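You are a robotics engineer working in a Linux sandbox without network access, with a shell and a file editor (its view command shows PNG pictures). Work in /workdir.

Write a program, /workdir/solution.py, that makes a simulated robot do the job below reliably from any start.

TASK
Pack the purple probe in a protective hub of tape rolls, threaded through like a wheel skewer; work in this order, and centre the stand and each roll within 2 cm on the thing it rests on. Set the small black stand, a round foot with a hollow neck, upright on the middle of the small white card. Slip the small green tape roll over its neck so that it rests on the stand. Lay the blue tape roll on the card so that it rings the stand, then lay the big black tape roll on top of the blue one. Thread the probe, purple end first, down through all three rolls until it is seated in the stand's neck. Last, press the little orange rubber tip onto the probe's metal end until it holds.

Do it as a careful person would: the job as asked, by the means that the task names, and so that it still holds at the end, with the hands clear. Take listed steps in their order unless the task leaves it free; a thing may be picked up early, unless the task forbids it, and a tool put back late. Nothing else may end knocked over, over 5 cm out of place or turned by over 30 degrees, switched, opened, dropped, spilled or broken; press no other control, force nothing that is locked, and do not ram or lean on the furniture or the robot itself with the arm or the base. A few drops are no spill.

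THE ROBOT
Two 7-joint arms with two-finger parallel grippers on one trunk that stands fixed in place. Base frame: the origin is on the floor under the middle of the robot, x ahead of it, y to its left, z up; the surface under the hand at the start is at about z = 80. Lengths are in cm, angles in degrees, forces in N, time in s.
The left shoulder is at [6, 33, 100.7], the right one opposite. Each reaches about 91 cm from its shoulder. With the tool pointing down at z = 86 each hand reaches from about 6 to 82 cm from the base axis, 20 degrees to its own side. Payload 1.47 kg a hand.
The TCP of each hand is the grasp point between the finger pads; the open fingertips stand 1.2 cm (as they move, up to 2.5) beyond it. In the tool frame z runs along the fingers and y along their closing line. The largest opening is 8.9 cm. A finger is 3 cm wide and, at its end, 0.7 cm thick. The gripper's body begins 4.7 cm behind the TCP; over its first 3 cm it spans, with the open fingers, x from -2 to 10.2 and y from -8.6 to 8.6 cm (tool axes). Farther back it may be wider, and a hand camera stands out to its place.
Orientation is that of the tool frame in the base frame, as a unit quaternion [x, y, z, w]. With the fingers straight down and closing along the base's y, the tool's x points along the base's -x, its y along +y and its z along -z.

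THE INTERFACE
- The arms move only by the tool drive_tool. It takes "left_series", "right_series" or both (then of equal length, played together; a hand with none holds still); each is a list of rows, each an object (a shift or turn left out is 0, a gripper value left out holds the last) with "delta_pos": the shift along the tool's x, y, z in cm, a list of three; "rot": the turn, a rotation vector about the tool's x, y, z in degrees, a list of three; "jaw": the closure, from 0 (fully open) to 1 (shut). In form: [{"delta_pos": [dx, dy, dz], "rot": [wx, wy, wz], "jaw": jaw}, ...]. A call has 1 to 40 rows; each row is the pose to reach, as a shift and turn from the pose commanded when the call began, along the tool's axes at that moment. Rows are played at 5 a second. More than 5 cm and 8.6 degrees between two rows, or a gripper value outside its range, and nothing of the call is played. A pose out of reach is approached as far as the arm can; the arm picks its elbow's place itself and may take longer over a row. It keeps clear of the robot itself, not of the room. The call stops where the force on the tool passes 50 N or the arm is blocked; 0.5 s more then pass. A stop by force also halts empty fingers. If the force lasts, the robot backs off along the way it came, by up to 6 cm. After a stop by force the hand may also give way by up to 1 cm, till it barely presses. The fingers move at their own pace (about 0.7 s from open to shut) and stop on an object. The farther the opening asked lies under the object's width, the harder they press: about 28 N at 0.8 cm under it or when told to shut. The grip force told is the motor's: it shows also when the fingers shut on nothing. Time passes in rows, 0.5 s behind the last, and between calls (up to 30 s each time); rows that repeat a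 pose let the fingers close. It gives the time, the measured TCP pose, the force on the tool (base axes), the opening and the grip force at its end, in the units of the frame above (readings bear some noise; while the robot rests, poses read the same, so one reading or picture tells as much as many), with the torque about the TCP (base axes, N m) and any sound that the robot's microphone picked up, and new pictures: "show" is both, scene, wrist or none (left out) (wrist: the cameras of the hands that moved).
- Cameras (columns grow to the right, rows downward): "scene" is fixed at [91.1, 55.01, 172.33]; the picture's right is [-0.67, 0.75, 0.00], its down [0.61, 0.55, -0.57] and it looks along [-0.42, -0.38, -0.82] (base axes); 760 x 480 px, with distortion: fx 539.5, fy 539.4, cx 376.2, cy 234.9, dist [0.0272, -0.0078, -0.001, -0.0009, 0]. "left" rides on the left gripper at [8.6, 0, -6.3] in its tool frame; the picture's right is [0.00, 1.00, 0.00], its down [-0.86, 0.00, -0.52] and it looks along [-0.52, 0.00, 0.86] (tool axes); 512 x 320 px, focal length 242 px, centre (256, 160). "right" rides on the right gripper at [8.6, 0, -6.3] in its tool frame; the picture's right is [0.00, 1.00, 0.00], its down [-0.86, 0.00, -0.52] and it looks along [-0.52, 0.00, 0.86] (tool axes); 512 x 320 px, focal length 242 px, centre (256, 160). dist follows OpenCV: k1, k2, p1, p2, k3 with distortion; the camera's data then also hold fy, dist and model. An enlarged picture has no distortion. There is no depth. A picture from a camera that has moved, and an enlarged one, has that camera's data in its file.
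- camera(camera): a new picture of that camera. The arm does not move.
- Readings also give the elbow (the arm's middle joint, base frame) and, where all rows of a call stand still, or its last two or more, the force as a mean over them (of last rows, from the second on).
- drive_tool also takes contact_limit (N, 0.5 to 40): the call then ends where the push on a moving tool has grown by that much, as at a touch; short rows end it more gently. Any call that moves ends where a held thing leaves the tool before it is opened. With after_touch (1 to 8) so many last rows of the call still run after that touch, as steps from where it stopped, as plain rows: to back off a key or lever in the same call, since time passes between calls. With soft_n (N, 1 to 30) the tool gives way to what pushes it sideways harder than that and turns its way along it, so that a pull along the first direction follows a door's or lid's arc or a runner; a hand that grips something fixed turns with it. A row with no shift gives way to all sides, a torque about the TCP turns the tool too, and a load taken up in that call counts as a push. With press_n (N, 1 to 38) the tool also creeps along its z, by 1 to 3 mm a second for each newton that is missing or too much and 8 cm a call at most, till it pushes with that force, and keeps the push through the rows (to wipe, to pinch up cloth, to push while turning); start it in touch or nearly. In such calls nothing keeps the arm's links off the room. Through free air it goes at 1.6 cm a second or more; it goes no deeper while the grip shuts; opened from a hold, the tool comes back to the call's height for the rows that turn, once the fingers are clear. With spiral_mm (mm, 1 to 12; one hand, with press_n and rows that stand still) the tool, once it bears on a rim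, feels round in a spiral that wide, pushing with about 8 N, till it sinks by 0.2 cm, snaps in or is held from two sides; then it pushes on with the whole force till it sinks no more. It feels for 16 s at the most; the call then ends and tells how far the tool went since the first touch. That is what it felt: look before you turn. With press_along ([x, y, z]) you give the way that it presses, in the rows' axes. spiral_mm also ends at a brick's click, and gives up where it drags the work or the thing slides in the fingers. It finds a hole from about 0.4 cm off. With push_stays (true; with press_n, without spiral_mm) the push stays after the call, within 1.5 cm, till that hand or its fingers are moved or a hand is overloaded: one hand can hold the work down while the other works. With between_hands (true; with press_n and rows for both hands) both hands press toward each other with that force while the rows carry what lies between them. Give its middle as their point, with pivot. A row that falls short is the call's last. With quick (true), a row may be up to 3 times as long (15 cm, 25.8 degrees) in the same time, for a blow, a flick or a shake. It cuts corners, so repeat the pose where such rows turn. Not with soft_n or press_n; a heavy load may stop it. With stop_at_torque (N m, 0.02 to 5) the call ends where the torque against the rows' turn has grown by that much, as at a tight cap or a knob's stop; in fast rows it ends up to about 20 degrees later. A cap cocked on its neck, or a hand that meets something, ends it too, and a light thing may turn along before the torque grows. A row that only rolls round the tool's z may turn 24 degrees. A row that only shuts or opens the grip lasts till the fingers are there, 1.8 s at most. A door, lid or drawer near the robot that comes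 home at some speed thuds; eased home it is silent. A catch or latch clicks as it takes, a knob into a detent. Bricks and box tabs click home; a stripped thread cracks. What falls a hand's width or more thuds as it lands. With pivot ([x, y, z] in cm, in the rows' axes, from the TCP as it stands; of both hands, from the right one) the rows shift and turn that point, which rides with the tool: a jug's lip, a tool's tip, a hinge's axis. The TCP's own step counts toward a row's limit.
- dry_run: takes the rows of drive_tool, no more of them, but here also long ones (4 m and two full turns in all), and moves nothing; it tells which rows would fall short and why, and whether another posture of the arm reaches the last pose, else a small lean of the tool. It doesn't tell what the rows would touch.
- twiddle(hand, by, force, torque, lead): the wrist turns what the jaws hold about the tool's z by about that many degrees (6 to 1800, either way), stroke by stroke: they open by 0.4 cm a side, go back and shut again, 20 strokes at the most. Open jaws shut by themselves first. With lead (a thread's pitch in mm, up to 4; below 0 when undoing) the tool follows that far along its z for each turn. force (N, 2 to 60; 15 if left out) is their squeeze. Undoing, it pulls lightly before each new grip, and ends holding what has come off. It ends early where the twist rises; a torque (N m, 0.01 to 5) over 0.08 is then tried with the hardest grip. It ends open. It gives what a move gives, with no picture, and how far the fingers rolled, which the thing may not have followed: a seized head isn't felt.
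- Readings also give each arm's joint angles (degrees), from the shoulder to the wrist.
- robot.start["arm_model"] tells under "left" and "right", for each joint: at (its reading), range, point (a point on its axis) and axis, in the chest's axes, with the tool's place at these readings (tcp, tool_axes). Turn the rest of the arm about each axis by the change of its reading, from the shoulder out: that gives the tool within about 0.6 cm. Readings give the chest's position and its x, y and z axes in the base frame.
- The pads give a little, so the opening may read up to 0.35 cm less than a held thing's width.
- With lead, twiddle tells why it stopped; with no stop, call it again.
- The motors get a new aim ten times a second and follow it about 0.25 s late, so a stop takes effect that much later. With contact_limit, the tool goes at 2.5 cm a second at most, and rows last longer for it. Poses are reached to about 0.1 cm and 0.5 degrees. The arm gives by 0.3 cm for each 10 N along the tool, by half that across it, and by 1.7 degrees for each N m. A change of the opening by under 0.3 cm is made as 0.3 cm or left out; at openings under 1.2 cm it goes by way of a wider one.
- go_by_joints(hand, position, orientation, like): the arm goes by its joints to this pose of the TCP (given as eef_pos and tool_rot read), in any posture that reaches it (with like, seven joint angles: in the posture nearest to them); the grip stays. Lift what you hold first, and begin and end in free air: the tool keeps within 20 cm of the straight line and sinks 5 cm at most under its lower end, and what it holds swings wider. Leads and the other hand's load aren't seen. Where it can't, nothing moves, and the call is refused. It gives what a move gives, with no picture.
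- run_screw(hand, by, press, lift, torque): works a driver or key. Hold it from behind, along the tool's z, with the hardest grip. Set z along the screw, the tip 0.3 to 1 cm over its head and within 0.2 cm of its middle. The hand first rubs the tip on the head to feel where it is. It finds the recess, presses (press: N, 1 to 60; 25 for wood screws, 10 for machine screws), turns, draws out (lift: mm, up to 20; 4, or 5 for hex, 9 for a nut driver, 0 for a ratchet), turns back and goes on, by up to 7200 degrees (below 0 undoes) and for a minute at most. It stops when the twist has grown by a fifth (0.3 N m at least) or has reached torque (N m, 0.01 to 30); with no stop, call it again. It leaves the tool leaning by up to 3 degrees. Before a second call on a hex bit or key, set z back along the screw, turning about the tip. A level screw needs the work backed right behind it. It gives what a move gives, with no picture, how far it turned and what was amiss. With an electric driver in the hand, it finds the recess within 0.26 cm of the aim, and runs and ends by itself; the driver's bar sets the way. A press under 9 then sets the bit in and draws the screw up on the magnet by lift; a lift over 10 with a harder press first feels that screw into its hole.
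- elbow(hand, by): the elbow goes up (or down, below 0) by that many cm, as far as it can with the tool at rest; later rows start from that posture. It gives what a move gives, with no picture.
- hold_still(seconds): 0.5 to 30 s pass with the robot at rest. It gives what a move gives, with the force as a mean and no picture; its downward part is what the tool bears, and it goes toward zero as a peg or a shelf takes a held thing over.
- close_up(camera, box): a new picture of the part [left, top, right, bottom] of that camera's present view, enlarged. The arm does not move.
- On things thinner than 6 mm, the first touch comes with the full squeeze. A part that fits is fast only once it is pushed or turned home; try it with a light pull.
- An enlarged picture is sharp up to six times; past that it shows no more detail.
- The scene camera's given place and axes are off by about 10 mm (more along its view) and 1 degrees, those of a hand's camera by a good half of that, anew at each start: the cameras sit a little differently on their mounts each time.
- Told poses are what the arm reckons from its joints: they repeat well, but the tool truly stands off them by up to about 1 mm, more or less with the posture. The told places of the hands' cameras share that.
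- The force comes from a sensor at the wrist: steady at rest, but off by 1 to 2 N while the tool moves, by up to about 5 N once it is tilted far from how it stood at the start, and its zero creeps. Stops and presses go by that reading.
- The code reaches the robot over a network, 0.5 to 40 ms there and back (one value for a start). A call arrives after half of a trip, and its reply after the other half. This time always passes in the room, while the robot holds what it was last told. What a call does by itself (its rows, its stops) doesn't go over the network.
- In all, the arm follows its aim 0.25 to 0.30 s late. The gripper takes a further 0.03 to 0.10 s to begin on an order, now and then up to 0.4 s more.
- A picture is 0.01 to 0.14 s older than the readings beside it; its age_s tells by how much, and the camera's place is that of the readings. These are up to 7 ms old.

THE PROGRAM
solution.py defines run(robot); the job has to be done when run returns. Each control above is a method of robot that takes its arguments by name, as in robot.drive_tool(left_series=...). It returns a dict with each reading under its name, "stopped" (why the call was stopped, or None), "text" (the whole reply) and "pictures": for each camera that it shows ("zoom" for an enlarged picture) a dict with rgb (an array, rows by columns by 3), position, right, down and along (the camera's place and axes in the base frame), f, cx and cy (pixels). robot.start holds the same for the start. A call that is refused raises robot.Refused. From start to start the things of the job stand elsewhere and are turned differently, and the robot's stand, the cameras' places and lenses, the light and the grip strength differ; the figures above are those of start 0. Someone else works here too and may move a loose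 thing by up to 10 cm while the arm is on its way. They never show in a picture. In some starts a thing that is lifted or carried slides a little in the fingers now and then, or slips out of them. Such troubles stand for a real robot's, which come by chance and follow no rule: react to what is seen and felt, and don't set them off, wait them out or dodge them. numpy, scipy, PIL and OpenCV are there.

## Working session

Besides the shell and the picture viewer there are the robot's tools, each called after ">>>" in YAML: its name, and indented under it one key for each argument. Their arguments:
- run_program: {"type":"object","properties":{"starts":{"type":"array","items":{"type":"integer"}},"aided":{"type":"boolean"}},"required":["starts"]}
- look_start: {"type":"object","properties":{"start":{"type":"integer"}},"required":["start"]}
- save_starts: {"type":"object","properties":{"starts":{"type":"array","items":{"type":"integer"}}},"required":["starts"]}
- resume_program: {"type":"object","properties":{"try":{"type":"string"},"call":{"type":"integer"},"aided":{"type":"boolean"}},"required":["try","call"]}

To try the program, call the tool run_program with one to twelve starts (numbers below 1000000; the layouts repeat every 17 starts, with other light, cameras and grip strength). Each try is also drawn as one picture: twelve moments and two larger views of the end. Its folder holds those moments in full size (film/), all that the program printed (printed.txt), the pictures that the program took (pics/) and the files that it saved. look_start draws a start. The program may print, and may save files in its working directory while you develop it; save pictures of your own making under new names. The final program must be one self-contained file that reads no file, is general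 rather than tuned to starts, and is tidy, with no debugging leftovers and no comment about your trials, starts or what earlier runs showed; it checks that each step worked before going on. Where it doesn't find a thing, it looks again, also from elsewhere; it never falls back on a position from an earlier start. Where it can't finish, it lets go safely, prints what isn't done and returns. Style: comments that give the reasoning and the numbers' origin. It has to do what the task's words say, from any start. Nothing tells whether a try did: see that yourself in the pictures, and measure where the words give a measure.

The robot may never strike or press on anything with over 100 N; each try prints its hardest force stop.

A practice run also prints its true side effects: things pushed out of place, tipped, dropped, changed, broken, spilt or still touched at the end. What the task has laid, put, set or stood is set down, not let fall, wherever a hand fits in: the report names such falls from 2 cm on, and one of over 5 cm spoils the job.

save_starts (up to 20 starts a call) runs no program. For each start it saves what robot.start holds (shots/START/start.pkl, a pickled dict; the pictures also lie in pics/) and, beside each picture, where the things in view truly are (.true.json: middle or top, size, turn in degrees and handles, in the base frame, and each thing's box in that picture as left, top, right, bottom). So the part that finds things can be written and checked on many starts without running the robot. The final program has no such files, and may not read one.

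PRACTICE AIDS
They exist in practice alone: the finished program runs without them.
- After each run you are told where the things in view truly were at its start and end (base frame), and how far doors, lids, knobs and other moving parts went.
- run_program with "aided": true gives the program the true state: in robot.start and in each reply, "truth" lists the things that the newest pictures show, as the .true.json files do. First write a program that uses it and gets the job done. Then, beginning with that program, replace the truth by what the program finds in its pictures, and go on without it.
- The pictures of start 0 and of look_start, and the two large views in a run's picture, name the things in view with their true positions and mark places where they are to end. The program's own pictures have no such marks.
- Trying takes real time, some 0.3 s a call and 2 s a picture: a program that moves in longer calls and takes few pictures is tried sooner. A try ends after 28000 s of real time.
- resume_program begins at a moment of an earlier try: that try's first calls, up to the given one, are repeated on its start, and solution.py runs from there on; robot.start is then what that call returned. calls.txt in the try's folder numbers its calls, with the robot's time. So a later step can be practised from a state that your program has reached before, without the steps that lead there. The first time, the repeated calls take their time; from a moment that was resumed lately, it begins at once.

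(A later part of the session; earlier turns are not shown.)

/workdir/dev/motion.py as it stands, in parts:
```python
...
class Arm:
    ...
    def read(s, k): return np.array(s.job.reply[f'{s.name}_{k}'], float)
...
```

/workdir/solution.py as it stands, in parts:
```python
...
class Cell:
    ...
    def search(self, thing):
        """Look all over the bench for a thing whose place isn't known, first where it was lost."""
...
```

```bash
cd /workdir; cat dev/src/g_job.py
```

```text
# ---------------------------------------------------------------------------- handling

TOUCH = 3.0  # a push that is felt for sure: the reading is off by 1 to 2 N while the tool moves


def holding(in_hand, base, yaw):
    """The tool pose that stands a thing, which sits so in the hand, upright on that point."""
    R = attitude(yaw) @ swing(in_hand.axis, -UP)
    return Pose(base - R @ in_hand.p, R)


class Handler(Cell):
    """Taking things, watching them in the fingers, and letting them go."""

    def __init__(self, robot):
        super().__init__(robot)
        self.bad_grasps = []  # the arm and the tool pose of each grasp that has failed

    def grasps(self, thing, grip, opening):
        """Tool poses in which the thing can be held, with what each costs beyond reach and room.

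        It is held in the middle of the pads, or as far toward their lowest corner as it takes to
        keep the fingers 0.15 cm over the bench, or over whatever else the thing lies on.
        """
        pose, reach = thing.pose, finger_reach(grip.width)
        spot, lowest = pose.along(grip.height), pose.to_world(thing.points)[:, 2].min()
        floor = 0.15 + (lowest if lowest > self.table + 0.5 else self.table)
        for yaw, tilt, side in product(np.arange(0, 360, 7.5), grip.tilts, {grip.offset, -grip.offset}):
            R = swing(UP, pose.axis) @ attitude(heading(pose.axis) + yaw, tilt)
            if angle(R[:, 2], -UP) < 70:
                corner = np.array([np.clip(-15 * R[2, 0], -1.5, 1.5), 0, 1.15])
                headroom = spot[2] - R[2, 1] * side - abs(R[2, 1]) * (opening / 2 + 0.7) - floor
                inset = max(1 + headroom / (R @ corner)[2], 0)
                if inset < 0.82:
                    tool = Pose(spot - R @ ([0, side, reach - 1.15] + inset * corner), R)
                    yield tool, abs(tilt - grip.tilts[0]) / 60 + 4 * inset ** 2

    def failures(self, arm, tool):
        """How often this arm has failed with a grasp like this one."""
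        return sum(other is arm and norm(tool.p - bad.p) < 1.5 and norm(rotvec(tool.R.T @ bad.R)) < 25
                   for other, bad in self.bad_grasps)

    def cheapest(self, options, skip=()):
        """The best of (arm, tool poses, skin, cost, result) by reach, room and turn of the hand."""
        rated = []
        for arm, poses, skin, cost, result in options:
            cost += norm(rotvec(arm.pose.R.T @ poses[0].R)) / 400
            room = min(self.room(pose.to_world(skin), skip) for pose in poses)
            if room > 0.15 and cost < np.inf and poses[0].to_world(skin)[:, 2].min() > self.table - 0.05:
                rated.append((cost + 3 * max(1 - room / 2.5, 0) ** 2, arm, poses, result))
        best = np.inf, None
        for cost, arm, poses, result in sorted(rated, key=lambda option: option[0]):
            if cost < best[0]:
                cost += max(arm.strain(arm.posture(pose)) for pose in poses)
                best = min(best, (cost, result), key=lambda option: option[0])
        if best[1] is None:
            raise NoRoom("there is no room for the hand")
        return best[1]

    def plan_grasp(self, thing, goal):
        """Choose the arm and the grasp; given a goal, the arm has to stand the thing there too."""
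        options, at_goal = [], {}
        for rank, grip in enumerate(grip for grip in thing.grips if goal is None or not grip.makeshift):
            for opening, penalty in ((grip.opening, 0), (grip.width + 1.0, 1)):
                skin = hand_skin(opening)
                for arm, (tool, cost) in product(self.arms, self.grasps(thing, grip, opening)):
                    in_hand = tool.inverse @ thing.pose
                    kind = arm, grip, round(in_hand.axis[0], 2), round(in_hand.p[1], 1)
                    if kind not in at_goal:
                        at_goal[kind] = 0 if goal is None else min(
                            arm.strain(arm.posture(holding(in_hand, goal, yaw))) for yaw in range(0, 360, 45))
                    cost += 2.5 * rank + penalty + at_goal[kind] + norm(tool.p - arm.model_points[0]) / 40
                    cost += (0, 1, 3, np.inf)[min(self.failures(arm, tool), 3)]
                    poses = [tool, tool + -3 * tool.axis, tool + -9 * tool.axis]
                    options.append((arm, poses, skin, cost, (arm, tool, grip, opening)))
        return self.cheapest(options, skip=[thing])

    def pick(self, thing, goal=None):
        """Take the thing and lift it off; gives the arm that holds it."""
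        for _ in range(4):
            if not thing.pose:
                self.search(thing)
            arm, tool, grip, opening = self.plan_grasp(thing, goal)
            tool = self.close_in(arm, thing, tool, opening)
            if tool and self.grab(arm, thing, grip, tool):
                return arm
            self.back_off(arm)
        thing.lose()
        raise Setback(f"the {thing.name} could not be taken")

    def close_in(self, arm, thing, tool, opening):
        """Measure the thing from afar and again with the fingers just over it, since someone may
        move it meanwhile. Gives the grasp, mended by what was seen, or None if it no longer suits."""
        planned = thing.pose
        clearance = (planned.to_world(thing.points) @ -tool.axis).max() + tool.along(2.5) @ tool.axis
        if not self.visit(arm, tool + -(8 + thing.radius / 2) * tool.axis):
            self.bad_grasps.append((arm, tool))
            return None
        arm.jaw(opening)
        for back in (min(clearance + 0.8, 5), None):
            if not self.look(arm, thing):
                thing.lose()
                return None
            if norm(thing.middle() - thing.middle(planned)) > 1.5 or angle(thing.pose.axis, planned.axis) > 12:
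                return None
            mended = Pose(thing.pose.p, swing(planned.axis, thing.pose.axis) @ planned.R) @ planned.inverse @ tool
            if back:
                arm.line(mended + -back * tool.axis, contact_limit=5)
        return mended

    def grab(self, arm, thing, grip, tool):
        """The last of the way by feel, shut, and check by the opening that the thing is held."""
        opening = arm.width
        blocked = arm.feel(tool, 5) and norm(arm.pose.p - tool.p) > 0.4
        if not blocked:
            arm.jaw(0)
        if blocked or abs(arm.width - grip.width) > 0.4:
            arm.jaw(opening)
            self.bad_grasps.append((arm, tool))
            return False
        # Shutting has drawn the part between the pads to their middle, and square to them.
        seen = arm.pose.inverse @ thing.pose
        spot, axis = seen.along(grip.height), unit(seen.axis * [1, 0, 1])
        spot[1] = np.sign(spot[1]) * grip.offset
        arm.load, arm.grip = thing, grip
        arm.in_hand = Pose(spot - grip.height * axis, swing(seen.axis, axis) @ seen.R)
        arm.line(arm.pose + UP, step=0.5)
        return True

    def back_off(self, arm, distance=9.0):
        """Draw the empty fingers straight back till the camera overlooks what they left."""
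        here = arm.pose
        arm.line(here + -min(distance, max(self.table + 24 - here.p[2], 0) / -here.axis[2]) * here.axis)

    def look_in_hand(self, arm):
        """Measure how the load sits now, and tell whether it could be made out. It can only slide
        along the pads and turn between them; the 0.2 cm across them are the camera's own error."""
        thing, tool, expected = arm.load, arm.pose, arm.carried
        view = arm.snap(expected.to_world(thing.points))
        if thing is self.tip:  # the pads squash its sides, so only its two ends are true to shape
            view.blockers = [(Solid(boxes=finger_boxes(arm.width - 0.5)), tool)]
        slack = [0.4, 0.2, 0.4, 1.5, 5, 1.5]
        pose, share = fit(thing, expected, [view], slack, axes=tool.R)
        if share < 0.7:
            pads = Pose(tool.along(1.5), tool.R)
            for drop, turn in product((0, 0.8, 1.6), (0, -10, 10, -22, 22)):
                slid = Pose(pads.p - drop * UP, pads.R @ rot([0, turn, 0])) @ pads.inverse @ expected
                found = fit(thing, slid, [view], slack, axes=tool.R)
                pose, share = found if found[1] > share + 0.1 else (pose, share)
        if share > 0.45:
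            arm.in_hand = tool.inverse @ pose
        return share > 0.45

    def release(self, arm):
        """Open a little, so as to push nothing beside the fingers, and draw back."""
        thing, arm.load = arm.load, None
        thing.pose = arm.carried
        arm.jaw(arm.width + (0.7 if arm.grip.offset else 1.6))
        self.back_off(arm)

    def put_down(self, arm):
        """Set the load on a free spot nearby that both arms reach. The probe is laid down, and so is
        the tip if the hand holds it crosswise."""
        thing, skin, here = arm.load, self.skin(arm), arm.load.middle(arm.carried)
        axis = arm.in_hand.axis
        rest = swing(axis, -UP if thing.rings or angle(axis, -UP) < 40 else axis * [1, 1, 0])
        size = max(thing.radius, thing.height / 2)
        spots = [spot for spot in self.knob + FREE_SPOTS
                 if self.room(spot[None] + UP) > size + 4 and norm(spot - self.card.pose.p) > size + 13]

        def cost(spot):
            stretch = max(norm((spot - each.model_points[0])[:2]) for each in self.arms)
            crowding = 14 - self.room(spot[None] + UP)  # a leaning hand takes up about 12 cm
            return norm(spot - here) / 20 + max(stretch - 60, 0) / 4 + max(crowding, 0) / 4

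        options = []
        for spot, yaw in product(sorted(spots, key=cost)[:12], range(0, 360, 30)):
            R = attitude(yaw) @ rest
            tool = Pose(spot - R @ thing.middle(arm.in_hand), R)
            tool += (self.table - tool.to_world(skin)[:, 2].min()) * UP
            options.append((arm, [tool, tool + 6 * UP], skin, cost(spot), tool))
        tool = self.cheapest(options)
        self.travel(arm, tool + 3.5 * UP)
        arm.feel(tool + -1.5 * UP, TOUCH)
        self.release(arm)
        thing.lose()

    def set_aside(self, thing, spare=()):
        """Move the thing to a free spot. If no hand gets at it, its tallest neighbour goes first."""
        try:
            arm = self.pick(thing)
        except NoRoom:
            neighbours = [other for other in (self.green, self.blue, self.black, self.probe)
                          if other.pose and other not in (thing, *spare)
                          and norm((other.middle() - thing.middle())[:2]) < 14]
            if not neighbours:
                raise Stuck(f"no hand gets at the {thing.name}") from None
            neighbour = max(neighbours, key=lambda other: other.top()[2])
            self.set_aside(neighbour, (thing, *spare))
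            self.search(neighbour)
            thing.lose()
            return self.set_aside(thing, (neighbour, *spare))
        # The probe may droop when it is held by an end, so it first goes well over the hub.
        if thing is self.probe and arm.pose.p[2] > self.table + 6:
            arm.line(arm.pose + 9 * UP)
        self.put_down(arm)


# ---------------------------------------------------------------------------- the job

WELL = 0.8  # height of the floor of the stand's neck
SPIGOT = 1.0  # how far the probe's end goes into the rubber tip
ROUNDS = 24  # six steps, and three more attempts for each


class Step:
    """A thing to be put on its support's axis, with its base `seat` over the support's base.

    It comes in `lift` higher, may be let go `gap` over its seat, and is in place within `off_centre`
    and `tilt`.
    """

    def __init__(self, words, thing, support, seat, lift, gap, off_centre, tilt):
        self.words, self.thing, self.support = words, thing, support
        self.seat, self.lift, self.gap, self.off_centre, self.tilt = seat, lift, gap, off_centre, tilt

    def base(self, lift=0.0):
        """The support's top is the part that is seen best, and the one that has to be met."""
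        return np.r_[self.support.top()[:2], self.support.pose.p[2] + self.seat + lift]

    def done(self):
        if not (self.thing.pose and self.support.pose):
            return False
        miss = self.thing.pose.p - self.base()
        return norm(miss[:2]) < self.off_centre and abs(miss[2]) < 0.5 and angle(self.thing.pose.axis, UP) < self.tilt


class Job(Handler):
    """The steps of the job, and the loop that takes up the first one that isn't done."""

    def __init__(self, robot):
        super().__init__(robot)
        card, stand, green, blue, black, probe, tip = self.things
        self.steps = [
            # The stand is black like the fingers, so a slide in them shows only as an early touch.
            Step("set the stand on the card", stand, card, 0.1, 3.0, 1.3, 1.2, 4),
            # Its core meets the foot's cone 1.3 cm up. It comes in 1 cm over the neck.
            Step("slip the green roll over its neck", green, stand, 1.3, 5.2, 0.6, 0.9, 8),
            # No finger fits between the two rolls: the inner one lands on the green roll while the
            # blue one still has 1.5 cm to go. Lying flat, it is at most 1.1 cm off centre.
            Step("lay the blue roll round the stand", blue, stand, 0.0, 6.5, 1.9, 1.4, 4),
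            Step("lay the black roll on the blue one", black, blue, blue.height, 4.0, 0.4, 1.2, 4),
            # It comes in 1 cm over the black roll, and may lean 5 degrees in the neck.
            Step("seat the probe in the neck", probe, stand, WELL, 7.5, 0.7, 0.9, 8),
            Step("press the rubber tip onto the probe", tip, probe, probe.height - SPIGOT, 3.2, 0, 0.9, 15),
        ]

    # -- placing

    def plan_yaw(self, arm, step):
        """The hand's yaw for the step. Its fingers may come as near to the hub as the step needs."""
        skin = hand_skin(arm.width + 1)
        options = [(arm, [holding(arm.in_hand, step.base(up), yaw) for up in (0, step.lift + 1)], skin, 0, [yaw])
                   for yaw in range(0, 360, 15)]
        return self.cheapest(options, skip=self.things[:self.things.index(step.thing)])[0]

    def inspect_support(self, arm, support, hover):
        """Stop near the hover pose, where the load is over the bench but doesn't hide the support, and
        measure that. Tells whether it was found, from there or from higher up."""
        skin = self.skin(arm)
        level = rot([0, 0, yaw_and_lean(hover.R)[0]])
        shifts = product((0, 3, 6, -3, -6), (0, 3, -3, 6, -6, 9, -9), (0, 3, 6))
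        rated = []
        for pose in (hover + level @ shift for shift in sorted(shifts, key=norm)):
            camera = arm.camera(pose)
            places = trace(camera, support.pose.to_world(support.outlines[0].points), 24)[0]
            share = camera.shows(places, support, support.pose).mean()
            if (self.room(pose.to_world(skin)) > 0.7 and arm.strain(arm.posture(pose)) < np.inf
                    and self.on_bench(arm.load.middle(pose @ arm.in_hand), inset=5)):
                rated.append((share, pose))
                if share > 0.9:
                    break
        self.travel(arm, max(rated, key=lambda option: option[0])[1] if rated else hover)
        if self.look(arm, support):
            return True
        self.travel(arm, hover + 10 * UP)
        return self.look(arm, support)

    def hover(self, arm, step, yaw):
        """Bring the load upright over its seat, however it sits in the fingers by now."""
        base = step.base(step.lift)
        for _ in range(4):
            self.travel(arm, holding(arm.in_hand, base, yaw))
            if arm.load is not self.stand and not self.look_in_hand(arm):
                raise Setback(f"the {arm.load.name} is not to be made out in the fingers")
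            if norm(arm.carried.p - base) < 0.8 and angle(arm.carried.axis, UP) < 4:
                return
        raise Setback(f"the {arm.load.name} keeps shifting in the fingers")

    def set_down(self, arm, step):
        """Lower the load onto its seat by feel; let go only if it touches down where it should.

        The tightest fit leaves 0.2 cm. After two goes at the measured place, six more go round it.
        """
        earlier = self.steps[:self.steps.index(step)]
        for shift in [0 * X] * 2 + fan((90, 6)):
            planned, yaw = step.support.pose, self.plan_yaw(arm, step)
            found = self.inspect_support(arm, step.support, holding(arm.in_hand, step.base(step.lift), yaw))
            if not (found and all(other.done() for other in earlier)):
                # The whole hub is in doubt then; a card that lies under it can't be looked for.
                self.put_down(arm)
                for thing in [other.thing for other in earlier] or [self.card]:
                    thing.lose()
                raise Setback(f"the {step.support.name} is not where it was")
            if norm(step.support.pose.p - planned.p) > 1.5:
                continue
            self.hover(arm, step, yaw)
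            over = holding(arm.in_hand, step.base(step.lift) + 0.3 * shift, yaw)
            arm.line(over)
            if arm.feel(over + -(step.lift + 1.2) * UP, TOUCH) and arm.carried.p[2] < step.base(step.gap)[2]:
                self.release(arm)
                step.thing.pose = Pose([*step.thing.pose.p[:2], step.base()[2]])
                return
            arm.line(over)
        raise Setback(f"the {step.thing.name} does not go down onto the {step.support.name}")

    def nudge(self, step):
        """Push a roll that has caught on the stand's foot to the middle, with the fingers' edge."""
        thing, skin = step.thing, hand_skin(0)
        miss = (thing.middle() - step.base()) * [1, 1, 0]
        fingertips = step.base(0.5 + finger_reach(0)) + (thing.radius + 1.5) * unit(miss)
        options = []
        for arm, turn in product(self.arms, (0, 180)):
            end = Pose(fingertips, attitude(heading(miss) + turn))
            start = end + miss + unit(miss)
            options.append((arm, [start, start + 8 * UP, end], skin, 0, (arm, start, end)))
        arm, start, end = self.cheapest(options, skip=[thing])
        self.travel(arm, start + 8 * UP)
        arm.jaw(0)
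        if not arm.feel(start, TOUCH):
            arm.feel(end, 5)
        arm.line(start)
        self.back_off(arm)
        arm.jaw(OPEN)
        thing.lose()

    # -- pressing the tip on

    def sight_probe(self, arm, heights, slack):
        """Measure the seated probe, which stands upright on its flat foot, with its end at the one
        of these heights that suits the picture best. Tells whether it could be made out."""
        probe = self.probe
        view = arm.snap(probe.pose.to_world(probe.points[probe.points[:, 2] > BARREL - 2]))
        seeds = [Pose([*probe.pose.p[:2], z - probe.height]) for z in heights]
        pose, share = max((fit(probe, seed, [view], [slack, slack, 0.02, 0.3, 0.3, 0.1], reach)
                           for seed, reach in product(seeds, (0.6, 1.2))), key=lambda found: found[1])
        if share > SEEN:
            probe.pose = pose
        return share > SEEN

    def start_tip(self, arm, step):
        """Line the held tip up over the probe's end, and push it on.

        Its mouth takes the end from 0.1 cm off, under 8 to 13 N. Both are measured from one place,
        so that the camera's errors cancel, but a picture is unsure of the tip's distance by as much.
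        A landing on the rim settles that. After four goes at the measured place, six go round it.
        """
        probe, yaw = self.probe, self.plan_yaw(arm, step)
        end = self.table + self.card.height + WELL + probe.height
        self.hover(arm, step, yaw)
        for shift in [0 * X] * 4 + fan((90, 6)):
            if not self.sight_probe(arm, [end], 0.7):
                self.put_down(arm)
                probe.lose()
                raise Setback("the probe's end is not to be made out")
            arm.line_up(arm.pose + (probe.top() + 0.5 * UP + 0.12 * shift - arm.carried.p))
            touched = not arm.line(arm.pose + -3.5 * UP, step=0.15, contact_limit=14)
            self.look_in_hand(arm)
            sunk, sight = end - arm.carried.p[2], arm.carried.p - arm.camera(arm.pose).pose.p
            if touched and sunk > SPIGOT / 2:
                return
            if touched:
                arm.in_hand = arm.pose.inverse @ (arm.carried + sight * sunk / sight[2])
            arm.line(arm.pose + (end + 0.5 - arm.carried.p[2]) * UP)
            # The stubby tip's tilt is seen only to some 3 degrees, so less is not acted on.
            if angle(arm.carried.axis, UP) > 5:
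                self.hover(arm, step, yaw)
        raise Setback("the rubber tip does not go onto the probe")

    def tip_holds(self, arm):
        """Try the tip with a light pull: if it holds, the probe comes up with it."""
        pressed = arm.pose
        self.sight_probe(arm, [self.probe.top()[2]], 0.3)
        seated = self.probe.pose
        arm.line(pressed + 0.5 * UP, step=0.25)
        self.sight_probe(arm, self.probe.top()[2] + np.array([0, arm.pose.p[2] - pressed.p[2]]), 0.06)
        lifted, self.probe.pose = self.probe.pose, seated
        arm.feel(pressed + -0.3 * UP, TOUCH)
        return lifted.p[2] > seated.p[2] + 0.2

    def press_on(self, arm, step):
        """Push the tip home, harder each time till it holds."""
        self.start_tip(arm, step)
        for force in (16, 20, 25):
            arm.line(arm.pose + -2.5 * UP, step=0.15, contact_limit=force)
            if self.tip_holds(arm):
                return self.release(arm)
        self.release(arm)
        self.tip.lose()
        raise Stuck("the rubber tip sits on the probe but was not seen to hold")

    # -- the whole

    def next_step(self):
        """The first step that isn't done. What was lost is looked for, from the outside of the hub
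        inward, since the outer parts hide the inner ones."""
        for thing in self.things[::-1]:
            if not thing.pose:
                self.search(thing)
        return next((step for step in self.steps if not step.done()), None)

    def do(self, step):
        """Take the thing to its seat, and look at it there."""
        later = [other.thing for other in self.steps[self.steps.index(step) + 1:-1] if other.done()]
        if later:
            return self.set_aside(max(later, key=lambda thing: thing.top()[2]))
        try:
            arm = self.pick(step.thing, step.base(step.lift + 1))
        except NoRoom:
            if step.thing is self.blue and norm((self.blue.middle() - step.base())[:2]) < 1.5:
                return self.nudge(step)
            return self.set_aside(step.thing)
        (self.press_on if step.thing is self.tip else self.set_down)(arm, step)
        if not self.confirm(arm, step.thing, step.thing.pose):
            step.thing.lose()

    def work(self):
        self.survey()
        for _ in range(ROUNDS):
            try:
                for arm in self.arms:
                    if arm.load:
                        self.put_down(arm)
                step = self.next_step()
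                if step is None:
                    return
                self.do(step)
                print(f"{step.words}: {'done' if step.done() else 'not yet'}")
            except Setback as setback:
                print(f"{setback}; trying again")
        raise Stuck("too many attempts came to nothing")

    def let_go(self):
        """Set down whatever is still held, if need be straight under the hand, and take the hands away."""
        for arm in self.arms:
            with suppress(Setback, self.robot.Refused):
                if arm.load:
                    self.put_down(arm)
            with suppress(Setback, self.robot.Refused):
                if arm.load:
                    arm.feel(arm.pose + (self.table - arm.pose.p[2]) * UP, TOUCH)
                    self.release(arm)
            with suppress(Setback, self.robot.Refused):
                self.park(arm)


def run(robot):
    job = Job(robot)
    try:
        job.work()
    except (Stuck, Setback, robot.Refused) as reason:
        print(f"Stopped: {reason}.")
    finally:
        job.let_go()
        undone = [step.words for step in job.steps if not step.done()]
        print(f"Not done: {'; '.join(undone)}." if undone else "All steps are done.")
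```

View /workdir/pics/a.png

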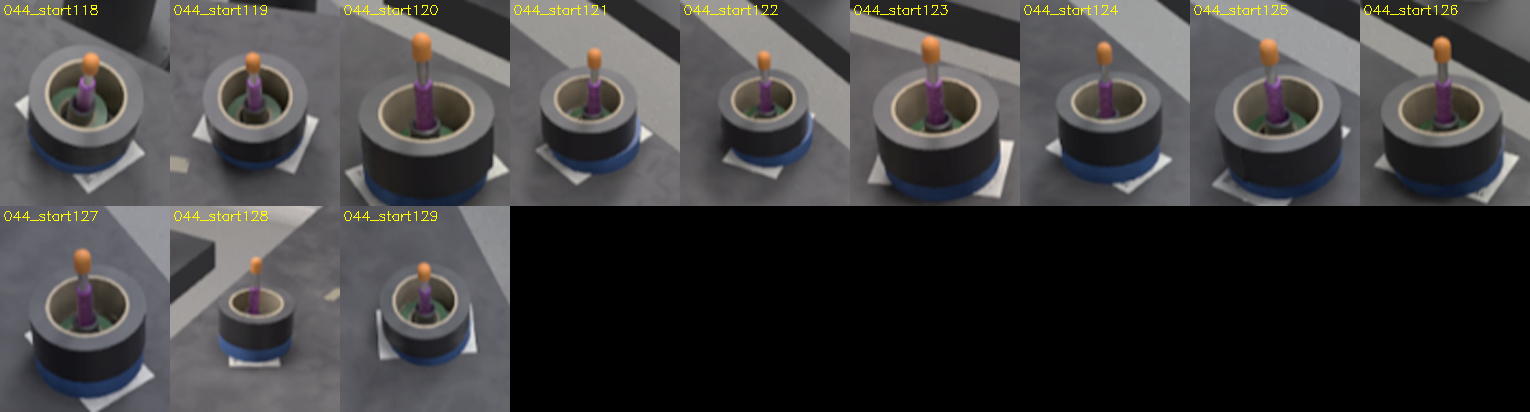

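```bash
cd /workdir; cat dev/lg.sh; dev/lg.sh 044_start125 "not yet" 14 | cut -c1-220; echo ------; dev/lg.sh 044_start118 "not yet" 14 | cut -c1-220; ls runs/044_start125
```

```text
#!/bin/bash
# lg.sh run from-pattern count [m|j]
awk "/$2/{f=1} f" /workdir/runs/$1/log.txt | grep -v "> park" | { [ -n "$4" ] && cat || grep -v "    mv"; } | { [ "$4" = j ] && cat || sed 's/ J \[[^]]*\]//'; } | sed 's/  */ /g; s/\[ /[/g; s/ \]/]/g; s/stopped in row//; s/(.* hand)://; s/; the commanded.*//; s/^ *[0-9.]* c/c/; s/ fit v/ v/; s/ moved \[[^]]*\]//' | cut -c1-150 | head -${3:-40}
------
calls.txt
film
film.png
fits.pkl
log.txt
pics
printed.txt
solution.py
start.pkl
state_c053.pkl
state_c062.pkl
state_c070.pkl
state_c078.pkl
state_c087.pkl
state_c095.pkl
state_c104.pkl
state_c114.pkl
state_c123.pkl
state_c157.pkl
state_c165.pkl
state_c174.pkl
state_c184.pkl
v001.pkl
v002.pkl
v003.pkl
v004.pkl
v005.pkl
v006.pkl
v007.pkl
v008.pkl
v009.pkl
v010.pkl
v011.pkl
v012.pkl
v013.pkl
v014.pkl
v015.pkl
v016.pkl
v017.pkl
v018.pkl
v019.pkl
v020.pkl
v021.pkl
v022.pkl
v023.pkl
v024.pkl
v025.pkl
v026.pkl
v027.pkl
v028.pkl
v029.pkl
v030.pkl
v031.pkl
v032.pkl
v033.pkl
v034.pkl
v035.pkl
v036.pkl
v037.pkl
v038.pkl
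v039.pkl
v040.pkl
v041.pkl
v042.pkl
v043.pkl
v044.pkl
v045.pkl
v046.pkl
v047.pkl
v048.pkl
v049.pkl
v050.pkl
v051.pkl
v052.pkl
v053.pkl
v054.pkl
v055.pkl
v056.pkl
v057.pkl
v058.pkl
v059.pkl
v060.pkl
v061.pkl
v062.pkl
v063.pkl
v064.pkl
v065.pkl
v066.pkl
v067.pkl
v068.pkl
v069.pkl
v070.pkl
v071.pkl
v072.pkl
v073.pkl
v074.pkl
v075.pkl
v076.pkl
v077.pkl
v078.pkl
v079.pkl
v080.pkl
v081.pkl
```

```bash
cd /workdir; grep -n "not yet" -B14 -A14 runs/044_start125/printed.txt | cut -c1-200; echo; echo -----; grep -n "not yet" -B14 -A14 runs/044_start118/printed.txt | cut -c1-200; cat dev/hook.py | head -120
```

```text
1-set the stand on the card: done
2-slip the green roll over its neck: done
3-lay the blue roll round the stand: done
4-lay the black roll on the blue one: done
5:seat the probe in the neck: not yet
6-seat the probe in the neck: done
7-press the rubber tip onto the probe: done
8-All steps are done.

-----
1-set the stand on the card: done
2-slip the green roll over its neck: done
3-the blue roll slipped out of the fingers; trying again
4:lay the blue roll round the stand: not yet
5-lay the black roll on the blue one: done
6-seat the probe in the neck: done
7-press the rubber tip onto the probe: done
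8-All steps are done.


# ======================= development hook (not part of the final program)
import pickle as _pickle, time as _time
_NAMES=dict(zip(['card','stand','green roll','blue roll','black roll','probe','rubber tip'],['test log card','probe stand','insulating tape','masking tape','duct tape','touch probe','rubber tip']))
_S=dict(T={},n=0,job=None,fits=[],calls=0)
_log=open('log.txt','w')
def _p(*a): print('%6.1f'%(_S['job'].reply['time_s'] if _S['job'] else 0),'c%d'%_S['calls'],*a,file=_log,flush=True)
np.set_printoptions(suppress=True,precision=2,linewidth=200)
class _Robot:
    def __init__(s,r): s.r=r; s.start=r.start; s.Refused=r.Refused
    def __getattr__(s,k):
        f=getattr(s.r,k)
        def g(**kw):
            try: r=f(**kw)
            except s.Refused as e: _p('REFUSED',k,{a:np.round(b,2).tolist() if a!='hand' and 'series' not in a else '' for a,b in kw.items()},e); raise
            _S['calls']+=1
            for t in r.get('truth') or []: _S['T'][t['name']]=t
            if k in('drive_tool','go_by_joints','elbow'):
                h=kw.get('hand') or [x for x in kw if x.endswith('series')][0][:-7]; rows=kw.get(h+'_series',[])
                print('%6.1f'%r['time_s'],'c%d'%_S['calls'],'    mv',h[0],len(rows),' '.join('%s=%s'%(k[:7],v) for k,v in kw.items() if k in('contact_limit','press_n','spiral_mm')),np.array(r[h+'_eef_pos']),'w',r[h+'_width'],'F',np.array(r[h+'_force']).round(1),'J',np.array(r[h+'_joint angles']).round().astype(int),(r['stopped'] or '')[:100].replace('the force on the tool changed by as much as was asked','TOUCH'),file=_log,flush=True)
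            return r
        return g
_snap=Arm.snap
def _snap2(s,points=None):
    v=_snap(s,points); _S['n']+=1; v.n=_S['n']; v.T=dict(_S['T']); v.tool=s.pose
    d=dict(rgb=np.clip(v.rgb/s.gains+.5,0,255).astype(np.uint8),gains=s.gains,pose=(v.pose.p,v.pose.R),f=v.focal,c=v.centre+.5,tool=(s.pose.p,s.pose.R),width=s.width,T=v.T,arm=s.name,
           blockers=[(b.boxes,b.tubes,p.p,p.R) for b,p in v.blockers])
    _pickle.dump(d,open('v%03d.pkl'%v.n,'wb')); return v
Arm.snap=_snap2
_fit=fit
def fit(thing,seed,views,slack,reach=0.6,axes=np.eye(3)):
    import sys
    pose,q=_fit(thing,seed,views,slack,reach,axes); who=sys._getframe(1).f_code.co_name
    k=1
    while who in('<genexpr>','<listcomp>'): k+=1; who=sys._getframe(k).f_code.co_name
    v=views[-1]; t=v.T.get(_NAMES[thing.name]); m=thing.middle(pose)
    _S['fits'].append(dict(n=v.n,ns=[w.n for w in views],name=thing.name,who=who,seed=(seed.p,seed.R),pose=(pose.p,pose.R),q=q,slack=list(slack),axes=axes))
    if who not in('card_edges','spot','<lambda>','sorted','agreement') and not (who=='examine' and reach>1) and not (who in('look_in_hand','confirm') and q<0.6 and v.n==_S.get('lastn')):
        _S['lastn']=v.n
        _p('  fit v%d'%v.n,who,thing.name,'q %.2f'%q,m,'tilt %.1f'%angle(pose.axis,UP),'moved',m-thing.middle(seed),('ERR %s ttilt %s'%(m-t['centre'],t.get('tilt'))) if t else '')
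    return pose,q
_agree=agreement
def agreement(thing,pose,views):
    q=_agree(thing,pose,views); _p('      agree %.2f'%q); return q
def _trace(cls,name):
    f=getattr(cls,name)
    def g(s,*a,**k):
        _p('>',name,*[getattr(x,'name','') for x in a]); t=_time.process_time()
        try: r=f(s,*a,**k)
        except Exception as e: _p('<',name,'RAISED',repr(e)); raise
        if name in('calibrate',): _p('   mount',a[0].mount.p,rotvec(a[0].mount.R),'table %.2f'%s.table)
        if name=='plan_grasp': _p('   grasp',r[0].name,r[1].p,np.array(yaw_and_lean(r[1].R)[0]),yaw_and_lean(r[1].R)[1],r[2].height,r[3],'cpu %.1f'%(_time.process_time()-t))
        if name=='find_fixtures' and s.fixtures: _p('   knob',s.fixtures[0][1].p)
        if name in('examine','plan_yaw','grab','tip_holds'): _p('   ->',r)
        return r
    setattr(cls,name,g)
for _n in 'calibrate search examine find_fixtures plan_grasp pick grab plan_yaw inspect_support release set_down put_down set_aside press_on tip_holds'.split(): _trace(Job,_n)
def _P(p): return None if p is None else (p.p,p.R)
def _dump(s):
    d=dict(table=s.table,knob=s.fixtures[0][1].p if s.fixtures else None,things=[_P(t.pose) for t in s.things],
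           arms=[(_P(a.mount),a.load.name if a.load else None,_P(a.in_hand),a.load.grips.index(a.grip) if a.load else 0) for a in s.arms],reply={k:v for k,v in s.reply.items() if k!='pictures'})
    _pickle.dump(d,open('state_c%03d.pkl'%_S['calls'],'wb'))
def _dumping(name):
    f=getattr(Job,name)
    def g(s,*a,**k): _dump(s); return f(s,*a,**k)
    setattr(Job,name,g)
for _n in 'pick set_down press_on'.split(): _dumping(_n)
def resumed(robot,run,call):
    class R: pass
    r=_Robot(robot); r.start=_pickle.load(open('/workdir/runs/%s/start.pkl'%run,'rb')); _pickle.dump(r.start,open('start.pkl','wb'))
    job=Job(r); d=_pickle.load(open('/workdir/runs/%s/state_c%03d.pkl'%(run,call),'rb')); Q=lambda t: None if t is None else Pose(*t)
    job.reply=d['reply']; job.table=d['table']; job.knob=d['knob']; job.fixtures=[(so,po+d['knob']) for so,po in FIXTURES]; _S['calls']=call
    for t,p in zip(job.things,d['things']): t.pose=Q(p)
    for a,(m,l,g,k) in zip(job.arms,d['arms']): a.mount,a.in_hand,a.load=Q(m),Q(g),{t.name:t for t in job.things}.get(l); a.grip=a.load.grips[k] if a.load else None
    return job
_init=Job.__init__
def _init2(s,r): _init(s,r); _S['job']=s
Job.__init__=_init2
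_run=run
def run(robot):
    _pickle.dump(robot.start,open('start.pkl','wb'))
    try: _run(_Robot(robot))
    finally: _pickle.dump(_S['fits'],open('fits.pkl','wb')); _log.close()
```

```bash
cd /workdir; dev/lg.sh 044_start125 "set_down" 400 m | awk '/pick probe/{f=1} f' | head -90; echo ------; dev/lg.sh 044_start118 "pick blue" 130 | tail -70
```

```text
c123 > pick probe 
c123 > plan_grasp probe 
c123 < plan_grasp RAISED NoRoom('there is no room for the hand')
c123 < pick RAISED NoRoom('there is no room for the hand')
c123 > set_aside probe
c123 > pick probe
c123 > plan_grasp probe 
c123 grasp left [35.51 -14.69 83.05] -0.16490592269704507 [0. -33. -0.] 11.0 3.2 cpu 0.7
c124 mv r 6 [48.47 -8.37 105.96] w 2.8 F [0.1 0. -0.4] 
c125 mv r 0 [30.08 -47.97 108.03] w 2.8 F [0. 0.2 -0.3] 
c126 mv l 0 [30.89 -14.65 105.99] w 2.59 F [-0.1 1.3 -0.4] 
c127 mv l 9 [30.94 -14.64 90.11] w 2.59 F [0. 1.1 -0.4] 
c128 mv l 2 [30.89 -14.69 90.11] w 3.18 F [-0.4 1.4 -0.6] 
c129 v50 confirm probe q 0.95 [40.57 -14.98 80.78] tilt 90.0 
c129 v50 confirm probe q 0.94 [40.68 -14.98 80.73] tilt 90.2 
c130 mv l 7 contact=5 [34.37 -14.96 85.11] w 3.18 F [0.3 1.3 -0.1] 
c131 v51 confirm probe q 0.78 [40.61 -15. 80.79] tilt 90.0 
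c131 v51 confirm probe q 0.78 [40.61 -15. 80.79] tilt 90.0 
c131 v51 confirm probe q 0.78 [40.61 -15. 80.79] tilt 90.0 
c131 v51 confirm probe q 0.78 [40.61 -15. 80.79] tilt 90.0 
c131 v51 confirm probe q 0.78 [40.61 -15. 80.79] tilt 90.0 
c131 v51 confirm probe q 0.78 [40.61 -15. 80.79] tilt 90.0 
c131 v51 confirm probe q 0.78 [40.61 -15. 80.79] tilt 90.0 
c131 v51 confirm probe q 0.77 [40.52 -15. 80.82] tilt 90.0 
c131 > grab left probe 
c132 mv l 12 contact=5 [35.65 -15.01 83.06] w 3.18 F [0.3 1.4 0.] 
c133 mv l 2 [35.65 -15. 83.06] w 1.01 F [0.2 1.5 0.] 
c134 mv l 5 [35.63 -15. 84.09] w 1.01 F [-0.1 1.4 -1.] 
c134 -> True
c134 > put_down left
c135 mv l 13 [35.65 -14.93 105.99] w 1.01 F [0.1 1.7 -0.7] 
c136 mv l 0 [37.02 9.46 105.99] w 1.01 F [0.2 0.8 -1.4] 
c137 mv l 10 [36.92 9.46 86.55] w 1.01 F [0.2 1.4 -1.2] 
c138 mv l 22 contact=3.0 [36.95 9.41 83.04] w 1.01 F [0.1 0.4 -0.6]  16  TOUCH
c138 > release left
c139 mv l 2 [36.95 9.41 83.03] w 2.55 F [0.3 0.6 -0.9] 
c140 mv l 9 [32.73 6.91 90.53] w 2.55 F [0.4 1. -0.6] 
c140 > search probe
c141 mv l 26 [37.95 12.02 108.1] w 2.55 F [0.2 1.6 -0.3] 
c142 > examine probe 
c143 mv l 3 [38.85 12.8 106.05] w 2.55 F [0.1 1.7 0.3] 
c146 mv l 13 [30.4 15.04 102.73] w 2.55 F [-0.2 1.2 -0.1] 
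c149 mv l 20 [33.61 4.17 102.85] w 2.55 F [-0.1 1.8 -0.5] 
c152 mv l 10 [50.48 8.94 104.87] w 2.55 F [0.5 0.6 -0.1] 
c155 mv l 9 [45.25 25.28 102.86] w 2.55 F [-0.1 1.7 1.] 
c157 v62 examine probe q 0.80 [41.35 11.84 80.78] tilt 90.0 
c157 v62 examine probe q 0.80 [41.35 11.84 80.78] tilt 90.0 
c157 v62 examine probe q 0.69 [44.52 13.65 80.78] tilt 90.0 
c157 v62 examine probe q 0.64 [44.52 13.65 80.79] tilt 90.0 
c157 agree 0.84
c157 agree 0.84
c157 agree 0.71
c157 agree 0.71
c157 -> True
c157 > pick probe 
c157 > plan_grasp probe 
c157 grasp left [40.05 11.1 82.98] 29.830777962721967 [-0. -18. -0.] 8.1 4.0 cpu 0.2
c158 mv l 23 [37.75 9.76 91.07] w 2.55 F [0.1 0.4 -0.4] 
c159 mv l 2 [37.75 9.76 91.07] w 3.95 F [0.2 0.5 -0.3] 
c160 v63 confirm probe q 0.92 [41.38 11.76 80.78] tilt 90.0 
c160 v63 confirm probe q 0.93 [41.76 11.96 80.38] tilt 91.7 
c161 mv l 6 contact=5 [39.28 10.57 85.81] w 3.95 F [0.5 -0.1 -0.1] 
c162 v64 confirm probe q 0.92 [41.37 11.76 80.78] tilt 90.0 
c162 v64 confirm probe q 0.94 [41.45 11.8 80.74] tilt 90.6 
c162 > grab left probe 
c163 mv l 14 contact=5 [40.12 11. 83.01] w 3.95 F [0.4 0.4 0.] 
c164 mv l 2 [40.13 11.04 83.02] w 1.57 F [0.9 0. -0.2] 
c165 mv l 5 [40.07 10.95 83.99] w 1.57 F [0.6 0.3 -0.7] 
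c165 -> True
c165 > set_down left 
c165 > plan_yaw left 
c165 -> 45
c165 > inspect_support left stand 
c166 mv l 18 [45.87 -5.8 102.17] w 1.57 F [-0.5 -0.3 1.4] 
c167 v65 confirm stand q 1.00 [44.33 -7.39 82.84] tilt 0.0 
c167 v65 confirm stand q 0.99 [44.35 -7.36 82.95] tilt 0.4 
c168 mv l 5 [45.85 -5.84 96.22] w 1.57 F [-0.9 -0.2 2.] 
c169 v66 look_in_hand probe q 0.89 [44.14 -7.53 94.78] tilt 1.0 
c170 mv l 3 [46.07 -5.68 96.19] w 1.57 F [-1.2 0. 1.9] 
c171 mv l 37 contact=3.0 [46. -5.76 88.53] w 1.57 F [-0.5 -0.2 3.2]  33  TOUCH
c171 > release left
c172 mv l 2 [45.99 -5.79 88.61] w 3.15 F [-1.4 -0.1 5.1] 
c173 mv l 9 [52.14 0.4 91.1] w 3.18 F [-0.7 -0.3 2.3] 
c174 v67 confirm probe q 0.89 [44.25 -7.51 87.29] tilt 0.0 
c174 v67 confirm probe q 0.94 [44.15 -7.57 87.16] tilt 1.0 
c174 > pick rubber tip 
c174 > plan_grasp rubber tip 
c174 grasp right [57.88 -6.83 82.79] -128.71710724954522 [-0. -0. 0.] 1.45 3.5 cpu 4.0
c175 mv l 9 [52.11 0.43 106.01] w 3.18 F [-1. -0.5 2.8] 
c176 mv l 0 [30. 48.03 107.97] w 3.18 F [0.3 0. -0.1] 
------
c117 v45 confirm blue roll q 1.00 [54.08 17.62 81.28] tilt 0.0 
c117 v45 confirm blue roll q 1.00 [54.06 17.61 81.34] tilt 1.6 
c117 > pick black roll 
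c117 > plan_grasp black roll 
c117 grasp right [48.5 -43.25 84.82] -107.52747256194698 [-0. -0. -0.] 3.45 4.2 cpu 1.3
c120 v46 confirm black roll q 0.96 [52.87 -44.62 82.45] tilt 0.0 
c120 v46 confirm black roll q 0.96 [52.87 -44.62 82.46] tilt 0.0 
c122 v47 confirm black roll q 0.93 [52.86 -44.64 82.44] tilt 0.0 
c122 v47 confirm black roll q 0.93 [52.86 -44.64 82.44] tilt 0.0 
c122 > grab right black roll 
c125 -> True
c125 > set_down right 
c125 > plan_yaw right 
c125 -> 255
c125 > inspect_support right blue roll 
c128 v48 confirm blue roll q 0.94 [53.74 17.59 81.3] tilt 0.0 
c128 v48 confirm blue roll q 0.94 [53.73 17.59 81.37] tilt 0.1 
c130 v49 look_in_hand black roll q 0.90 [53.53 17.54 88.9] tilt 0.4 
c132 > release right
c135 v50 confirm black roll q 0.94 [53.8 17.59 84.98] tilt 0.0 
c135 v50 confirm black roll q 0.93 [53.8 17.61 85.01] tilt 0.0 
c135 > pick probe 
c135 > plan_grasp probe 
c135 grasp right [49.3 -9.92 83.02] -0.00482329270352011 [0. -18. 0.] 8.1 4.0 cpu 0.2
c138 v51 confirm probe q 0.98 [50.4 -10.06 80.82] tilt 90.0 
c138 v51 confirm probe q 0.96 [50.72 -10.07 80.51] tilt 91.2 
c140 v52 confirm probe q 0.97 [50.42 -10.05 80.82] tilt 90.0 
c140 v52 confirm probe q 0.95 [50.65 -10.05 80.67] tilt 90.7 
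c140 > grab right probe 
c143 -> True
c143 > set_down right 
c143 > plan_yaw right 
c143 -> 300
c143 > inspect_support right stand 
c145 v53 confirm stand q 0.88 [54.09 17.44 82.84] tilt 0.0 
c145 v53 confirm stand q 0.93 [54. 17.51 82.86] tilt 2.3 
c147 v54 look_in_hand probe q 0.90 [53.79 17.49 94.45] tilt 0.9 
c149 > release right
c152 v55 confirm probe q 0.90 [54.11 17.53 87.29] tilt 0.0 
c152 v55 confirm probe q 0.90 [53.9 17.84 87.2] tilt 4.5 
c152 > pick rubber tip 
c152 > plan_grasp rubber tip 
c152 grasp right [68.02 -1.81 82.98] -46.80796563693943 [-0. -15. -0.] 1.45 3.5 cpu 4.6
c155 v56 confirm rubber tip q 1.00 [67.84 -2.04 81.1] tilt 0.0 
c155 v56 confirm rubber tip q 1.00 [67.81 -2. 81.16] tilt 0.8 
c157 v57 confirm rubber tip q 1.00 [67.86 -2.05 81.11] tilt 0.0 
c157 v57 confirm rubber tip q 1.00 [67.85 -2.04 81.13] tilt 0.3 
c157 > grab right rubber tip 
c160 -> True
c160 > press_on right 
c160 > plan_yaw right 
c160 -> 0
c162 v58 look_in_hand rubber tip q 1.00 [53.94 17.45 97.24] tilt 0.8 
c163 v59 sight_probe probe q 0.97 [54.15 17.51 87.33] tilt 0.0 
c163 v59 sight_probe probe q 0.97 [54.15 17.51 87.33] tilt 0.0 
c166 v60 look_in_hand rubber tip q 1.00 [54.17 17.61 94.86] tilt 1.1 
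c168 v61 sight_probe probe q 0.97 [54.13 17.54 87.32] tilt 0.0 
c168 v61 sight_probe probe q 0.97 [54.13 17.54 87.32] tilt 0.0 
c172 v62 look_in_hand rubber tip q 1.00 [54.12 17.61 93.85] tilt 1.3 
c173 > tip_holds right
c174 v63 sight_probe probe q 0.96 [54.15 17.6 87.32] tilt 0.1 
c174 v63 sight_probe probe q 0.96 [54.15 17.6 87.32] tilt 0.1 
c176 v64 sight_probe probe q 0.47 [54.14 17.49 87.33] tilt 0.0 
c176 v64 sight_probe probe q 0.47 [54.15 17.49 87.33] tilt 0.0 
c176 v64 sight_probe probe q 0.94 [54.19 17.48 87.72] tilt 0.1 
c176 v64 sight_probe probe q 0.94 [54.19 17.48 87.72] tilt 0.1 
c177 -> True
c177 > release right
c180 v65 confirm rubber tip q 1.00 [53.88 17.58 93.8] tilt 1.4 
c180 v65 confirm rubber tip q 1.00 [53.84 17.58 93.84] tilt 0.4 
```

```bash
cd /workdir; dev/lg.sh 044_start118 "pick blue" 400 m | awk '{print} /pick black/{exit}' | tail -75; head -c 1500 runs/044_start125/calls.txt; dev/lg.sh 044_start125 "" 2000 m | grep -n "probe q" | head -5
```

```text
c86 > pick blue roll 
c86 > plan_grasp blue roll 
c86 grasp left [64.42 18.84 84.33] -76.0727612478618 [-0. -0. 0.] 2.95 4.0 cpu 1.1
c87 mv l 7 [64.35 18.88 95.1] w 7.79 F [0.1 0.1 0.] 
c88 mv l 2 [64.34 18.88 95.1] w 3.99 F [0.1 0.1 0.] 
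c89 v38 confirm blue roll q 1.00 [68.78 19.91 81.3] tilt 0.0 
c89 v38 confirm blue roll q 1.00 [68.78 19.91 81.29] tilt 0.2 
c90 mv l 9 contact=5 [64.45 18.78 85.84] w 3.99 F [0. 0.1 0.1] 
c91 v39 confirm blue roll q 1.00 [68.78 19.88 81.28] tilt 0.0 
c91 v39 confirm blue roll q 1.00 [68.78 19.87 81.27] tilt 0.2 
c91 > grab left blue roll 
c92 mv l 9 contact=5 [64.39 18.74 84.39] w 3.99 F [0.1 0. 0.1] 
c93 mv l 2 [64.39 18.74 84.4] w 2.05 F [0.5 -0.2 0.] 
c94 mv l 5 [64.41 18.79 85.37] w 2.05 F [0.1 0.1 -1.1] 
c94 -> True
c94 > set_down left 
c94 > plan_yaw left 
c94 -> 285
c94 > inspect_support left stand 
c95 mv l 15 [49.81 16.36 90.94] w 2.05 F [0. 0. -1.] 
c96 v40 confirm stand q 0.97 [54.26 17.58 82.83] tilt 0.0 
c96 v40 confirm stand q 0.94 [54.3 17.55 82.76] tilt 0.4 
c97 mv l 3 [49.82 16.36 90.92] w 2.05 F [0. 0. -1.] 
c98 v41 look_in_hand blue roll q 0.96 [54.28 17.52 87.77] tilt 0.1 
c99 mv l 3 [49.82 16.35 91.02] w 2.05 F [0. -0.1 -1.] 
c100 mv l 33 contact=3.0 [49.87 16.46 88.4] w 0.0 F [0.2 0. 0.1]  11  the held thing left the tool
c101 mv l 2 [49.88 16.45 88.41] w 3.99 F [0.1 0.1 0.1] 
c101 < set_down RAISED Setback('the blue roll slipped out of the fingers')
c101 > search blue roll
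c102 mv l 19 [50.25 17.65 108.12] w 3.99 F [0.2 0. 0.] 
c104 v43 confirm blue roll q 0.53 [54.04 16.58 81.29] tilt 0.0 
c104 v43 confirm blue roll q 1.00 [54.04 16.73 82.04] tilt 6.9 
c104 > pick blue roll 
c104 > plan_grasp blue roll 
c104 < plan_grasp RAISED NoRoom('there is no room for the hand')
c104 < pick RAISED NoRoom('there is no room for the hand')
c105 mv l 0 [29.99 48.01 108.01] w 3.99 F [0.2 0. 0.] 
c106 mv r 28 [52.02 8.92 91.14] w 8.88 F [0. 0.2 -0.2] 
c107 mv r 2 [52.02 8.92 91.14] w 0.0 F [-0.1 0.1 -0.1] 
c108 mv r 35 contact=3.0 [52.06 8.87 83.1] w 0.0 F [0. 0.1 0.2] 
c109 mv r 10 contact=5 [52.47 10.64 83.02] w 0.0 F [0. -0.2 -0.3] 
c110 mv r 4 [52.06 8.9 83.17] w 0.0 F [0.1 0.2 -0.1] 
c111 mv r 9 [52.01 8.96 92.18] w 0.0 F [0. 0.2 -0.1] 
c112 mv r 2 [52.01 8.96 92.16] w 8.84 F [-0.1 0.1 -0.1] 
c112 > search blue roll
c113 mv r 8 [52.03 8.95 105.99] w 8.84 F [0. 0.1 0.] 
c114 mv r 0 [30.03 -47.95 108.01] w 8.84 F [-0.1 0.2 0.] 
c115 mv l 17 [50.02 16.76 108.09] w 3.99 F [0. 0.1 0.1] 
c117 v45 confirm blue roll q 1.00 [54.08 17.62 81.28] tilt 0.0 
c117 v45 confirm blue roll q 1.00 [54.06 17.61 81.34] tilt 1.6 
c117 > pick black roll 
1 0.1 s camera
2 0.1 s camera
3 0.5 s close_up
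4 3.1 s go_by_joints
5 5.5 s drive_tool
6 5.5 s camera
7 7.9 s drive_tool
8 7.9 s camera
9 9.8 s drive_tool
10 9.8 s camera
11 13.9 s drive_tool
12 14.0 s camera
13 18.1 s drive_tool
14 18.1 s camera
15 20.1 s drive_tool
16 20.1 s camera
17 22.4 s drive_tool
18 22.4 s camera
19 27.3 s go_by_joints
20 33.1 s drive_tool
21 33.1 s camera
22 35.4 s drive_tool
23 35.4 s camera
24 37.4 s drive_tool
25 37.4 s camera
26 41.5 s drive_tool
27 41.5 s camera
28 45.7 s drive_tool
29 45.7 s camera
30 47.6 s drive_tool
31 47.6 s camera
32 50.0 s drive_tool
33 50.0 s camera
34 53.9 s drive_tool
35 53.9 s camera
36 54.0 s camera
37 55.8 s close_up
38 58.1 s close_up
39 60.4 s close_up
40 63.0 s close_up
41 63.5 s close_up
42 66.9 s go_by_joints
43 71.0 s drive_tool
44 71.1 s camera
45 73.4 s close_up
46 77.8 s go_by_joints
47 82.8 s drive_tool
48 82.8 s camera
49 89.5 s drive_tool
50 89.5 s camera
51 95.1 s drive_tool
52 95.1 s camera
53 97.3 s close_up
54 103.7 s go_by_joints
55 109.5 s drive_tool
56 110.9 s drive_tool
57 110.9 s close_up
58 116.1 s drive_tool
59 116.1 s close_up
60 122.0 s drive_tool
61 123.3 s drive_tool
62 124.9 s drive_tool
63 128.9 s drive_tool
64 128.9 s close_up
65 130.8 s drive_tool
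66 132.0 s drive_tool
67 135.3 s drive_tool
68 136.4 s drive_tool
69 138.8 s drive_tool
70 138.8 s close_up
71 142.9 s drive_tool
72 144.2 s drive_tool
73 144.2 s close_up
74 148.4 s drive_tool
75 148.4 s close_up
76 152.0 s drive_tool
77 15334:c40 v23 confirm probe q 0.95 [40.45 -14.7 80.78] tilt 90.0 
35:c40 v23 confirm probe q 1.00 [40.03 -15.5 80.] tilt 86.3 
198:c129 v50 confirm probe q 0.95 [40.57 -14.98 80.78] tilt 90.0 
199:c129 v50 confirm probe q 0.94 [40.68 -14.98 80.73] tilt 90.2 
201:c131 v51 confirm probe q 0.78 [40.61 -15. 80.79] tilt 90.0 
```

```bash
cd /workdir; cat dev/build.py; python3 dev/build.py final; python3 - <<'EOF'
import ast,re,collections
s=open('solution.py').read(); t=ast.parse(s)
print(len(s.splitlines()),'lines; longest',max(map(len,s.splitlines())))
defs=[]
for n in ast.walk(t):
    if isinstance(n,(ast.FunctionDef,ast.ClassDef)): defs.append(n.name)
for n in t.body:
    if isinstance(n,ast.Assign):
        for x in ast.walk(n.targets[0]):
            if isinstance(x,ast.Name): defs.append(x.id)
    if isinstance(n,(ast.Import,ast.ImportFrom)): defs+= [a.asname or a.name for a in n.names]
use=collections.Counter()
stores=set()
for n in ast.walk(t):
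    if isinstance(n,ast.Name) and isinstance(n.ctx,ast.Load): use[n.id]+=1
    if isinstance(n,ast.Attribute):
        if isinstance(n.ctx,ast.Load): use[n.attr]+=1
        else: stores.add(n.attr)
print('unused defs',[d for d in defs if not use[d] and not d.startswith('__')])
print('unused attrs',[d for d in stores if not use[d]])
for f in ast.walk(t):
    if isinstance(f,ast.FunctionDef):
        loads={x.id for x in ast.walk(f) if isinstance(x,ast.Name) and isinstance(x.ctx,ast.Load)}
        st={x.id for x in ast.walk(f) if isinstance(x,ast.Name) and isinstance(x.ctx,ast.Store)}|{a.arg for a in f.args.args}
        u=st-loads-{'_','self'}
        if u: print(f.name,'unused',u)
print([ (i+1,l.strip()) for i,l in enumerate(s.splitlines()) if re.search(r'open\(|pickle|truth|trial|\bruns?\b|start \d|debug|TODO',l)])
EOF
```

```text
import glob,sys
src=''.join(open(f).read() for f in sorted(glob.glob('/workdir/dev/src/[a-y]_*.py')))
open('/workdir/dev/core.py','w').write(src)
if len(sys.argv)>1:
    extra=''.join(open(f).read() for f in sys.argv[1:] if f!='final')
    open('/workdir/solution.py','w').write(src+extra)
1617 lines; longest 120
unused defs ['_']
unused attrs []
[(359, 'run = np.r_[0, np.cumsum(norm(steps))]'), (360, 'at = (np.arange(count) + 0.5) * run[-1] / count'), (361, 'side = np.clip(np.searchsorted(run, at) - 1, 0, max(len(steps) - 1, 0))'), (362, 'places = np.column_stack([np.interp(at, run, coordinate) for coordinate in hull.T])'), (1608, 'def run(robot):')]
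```

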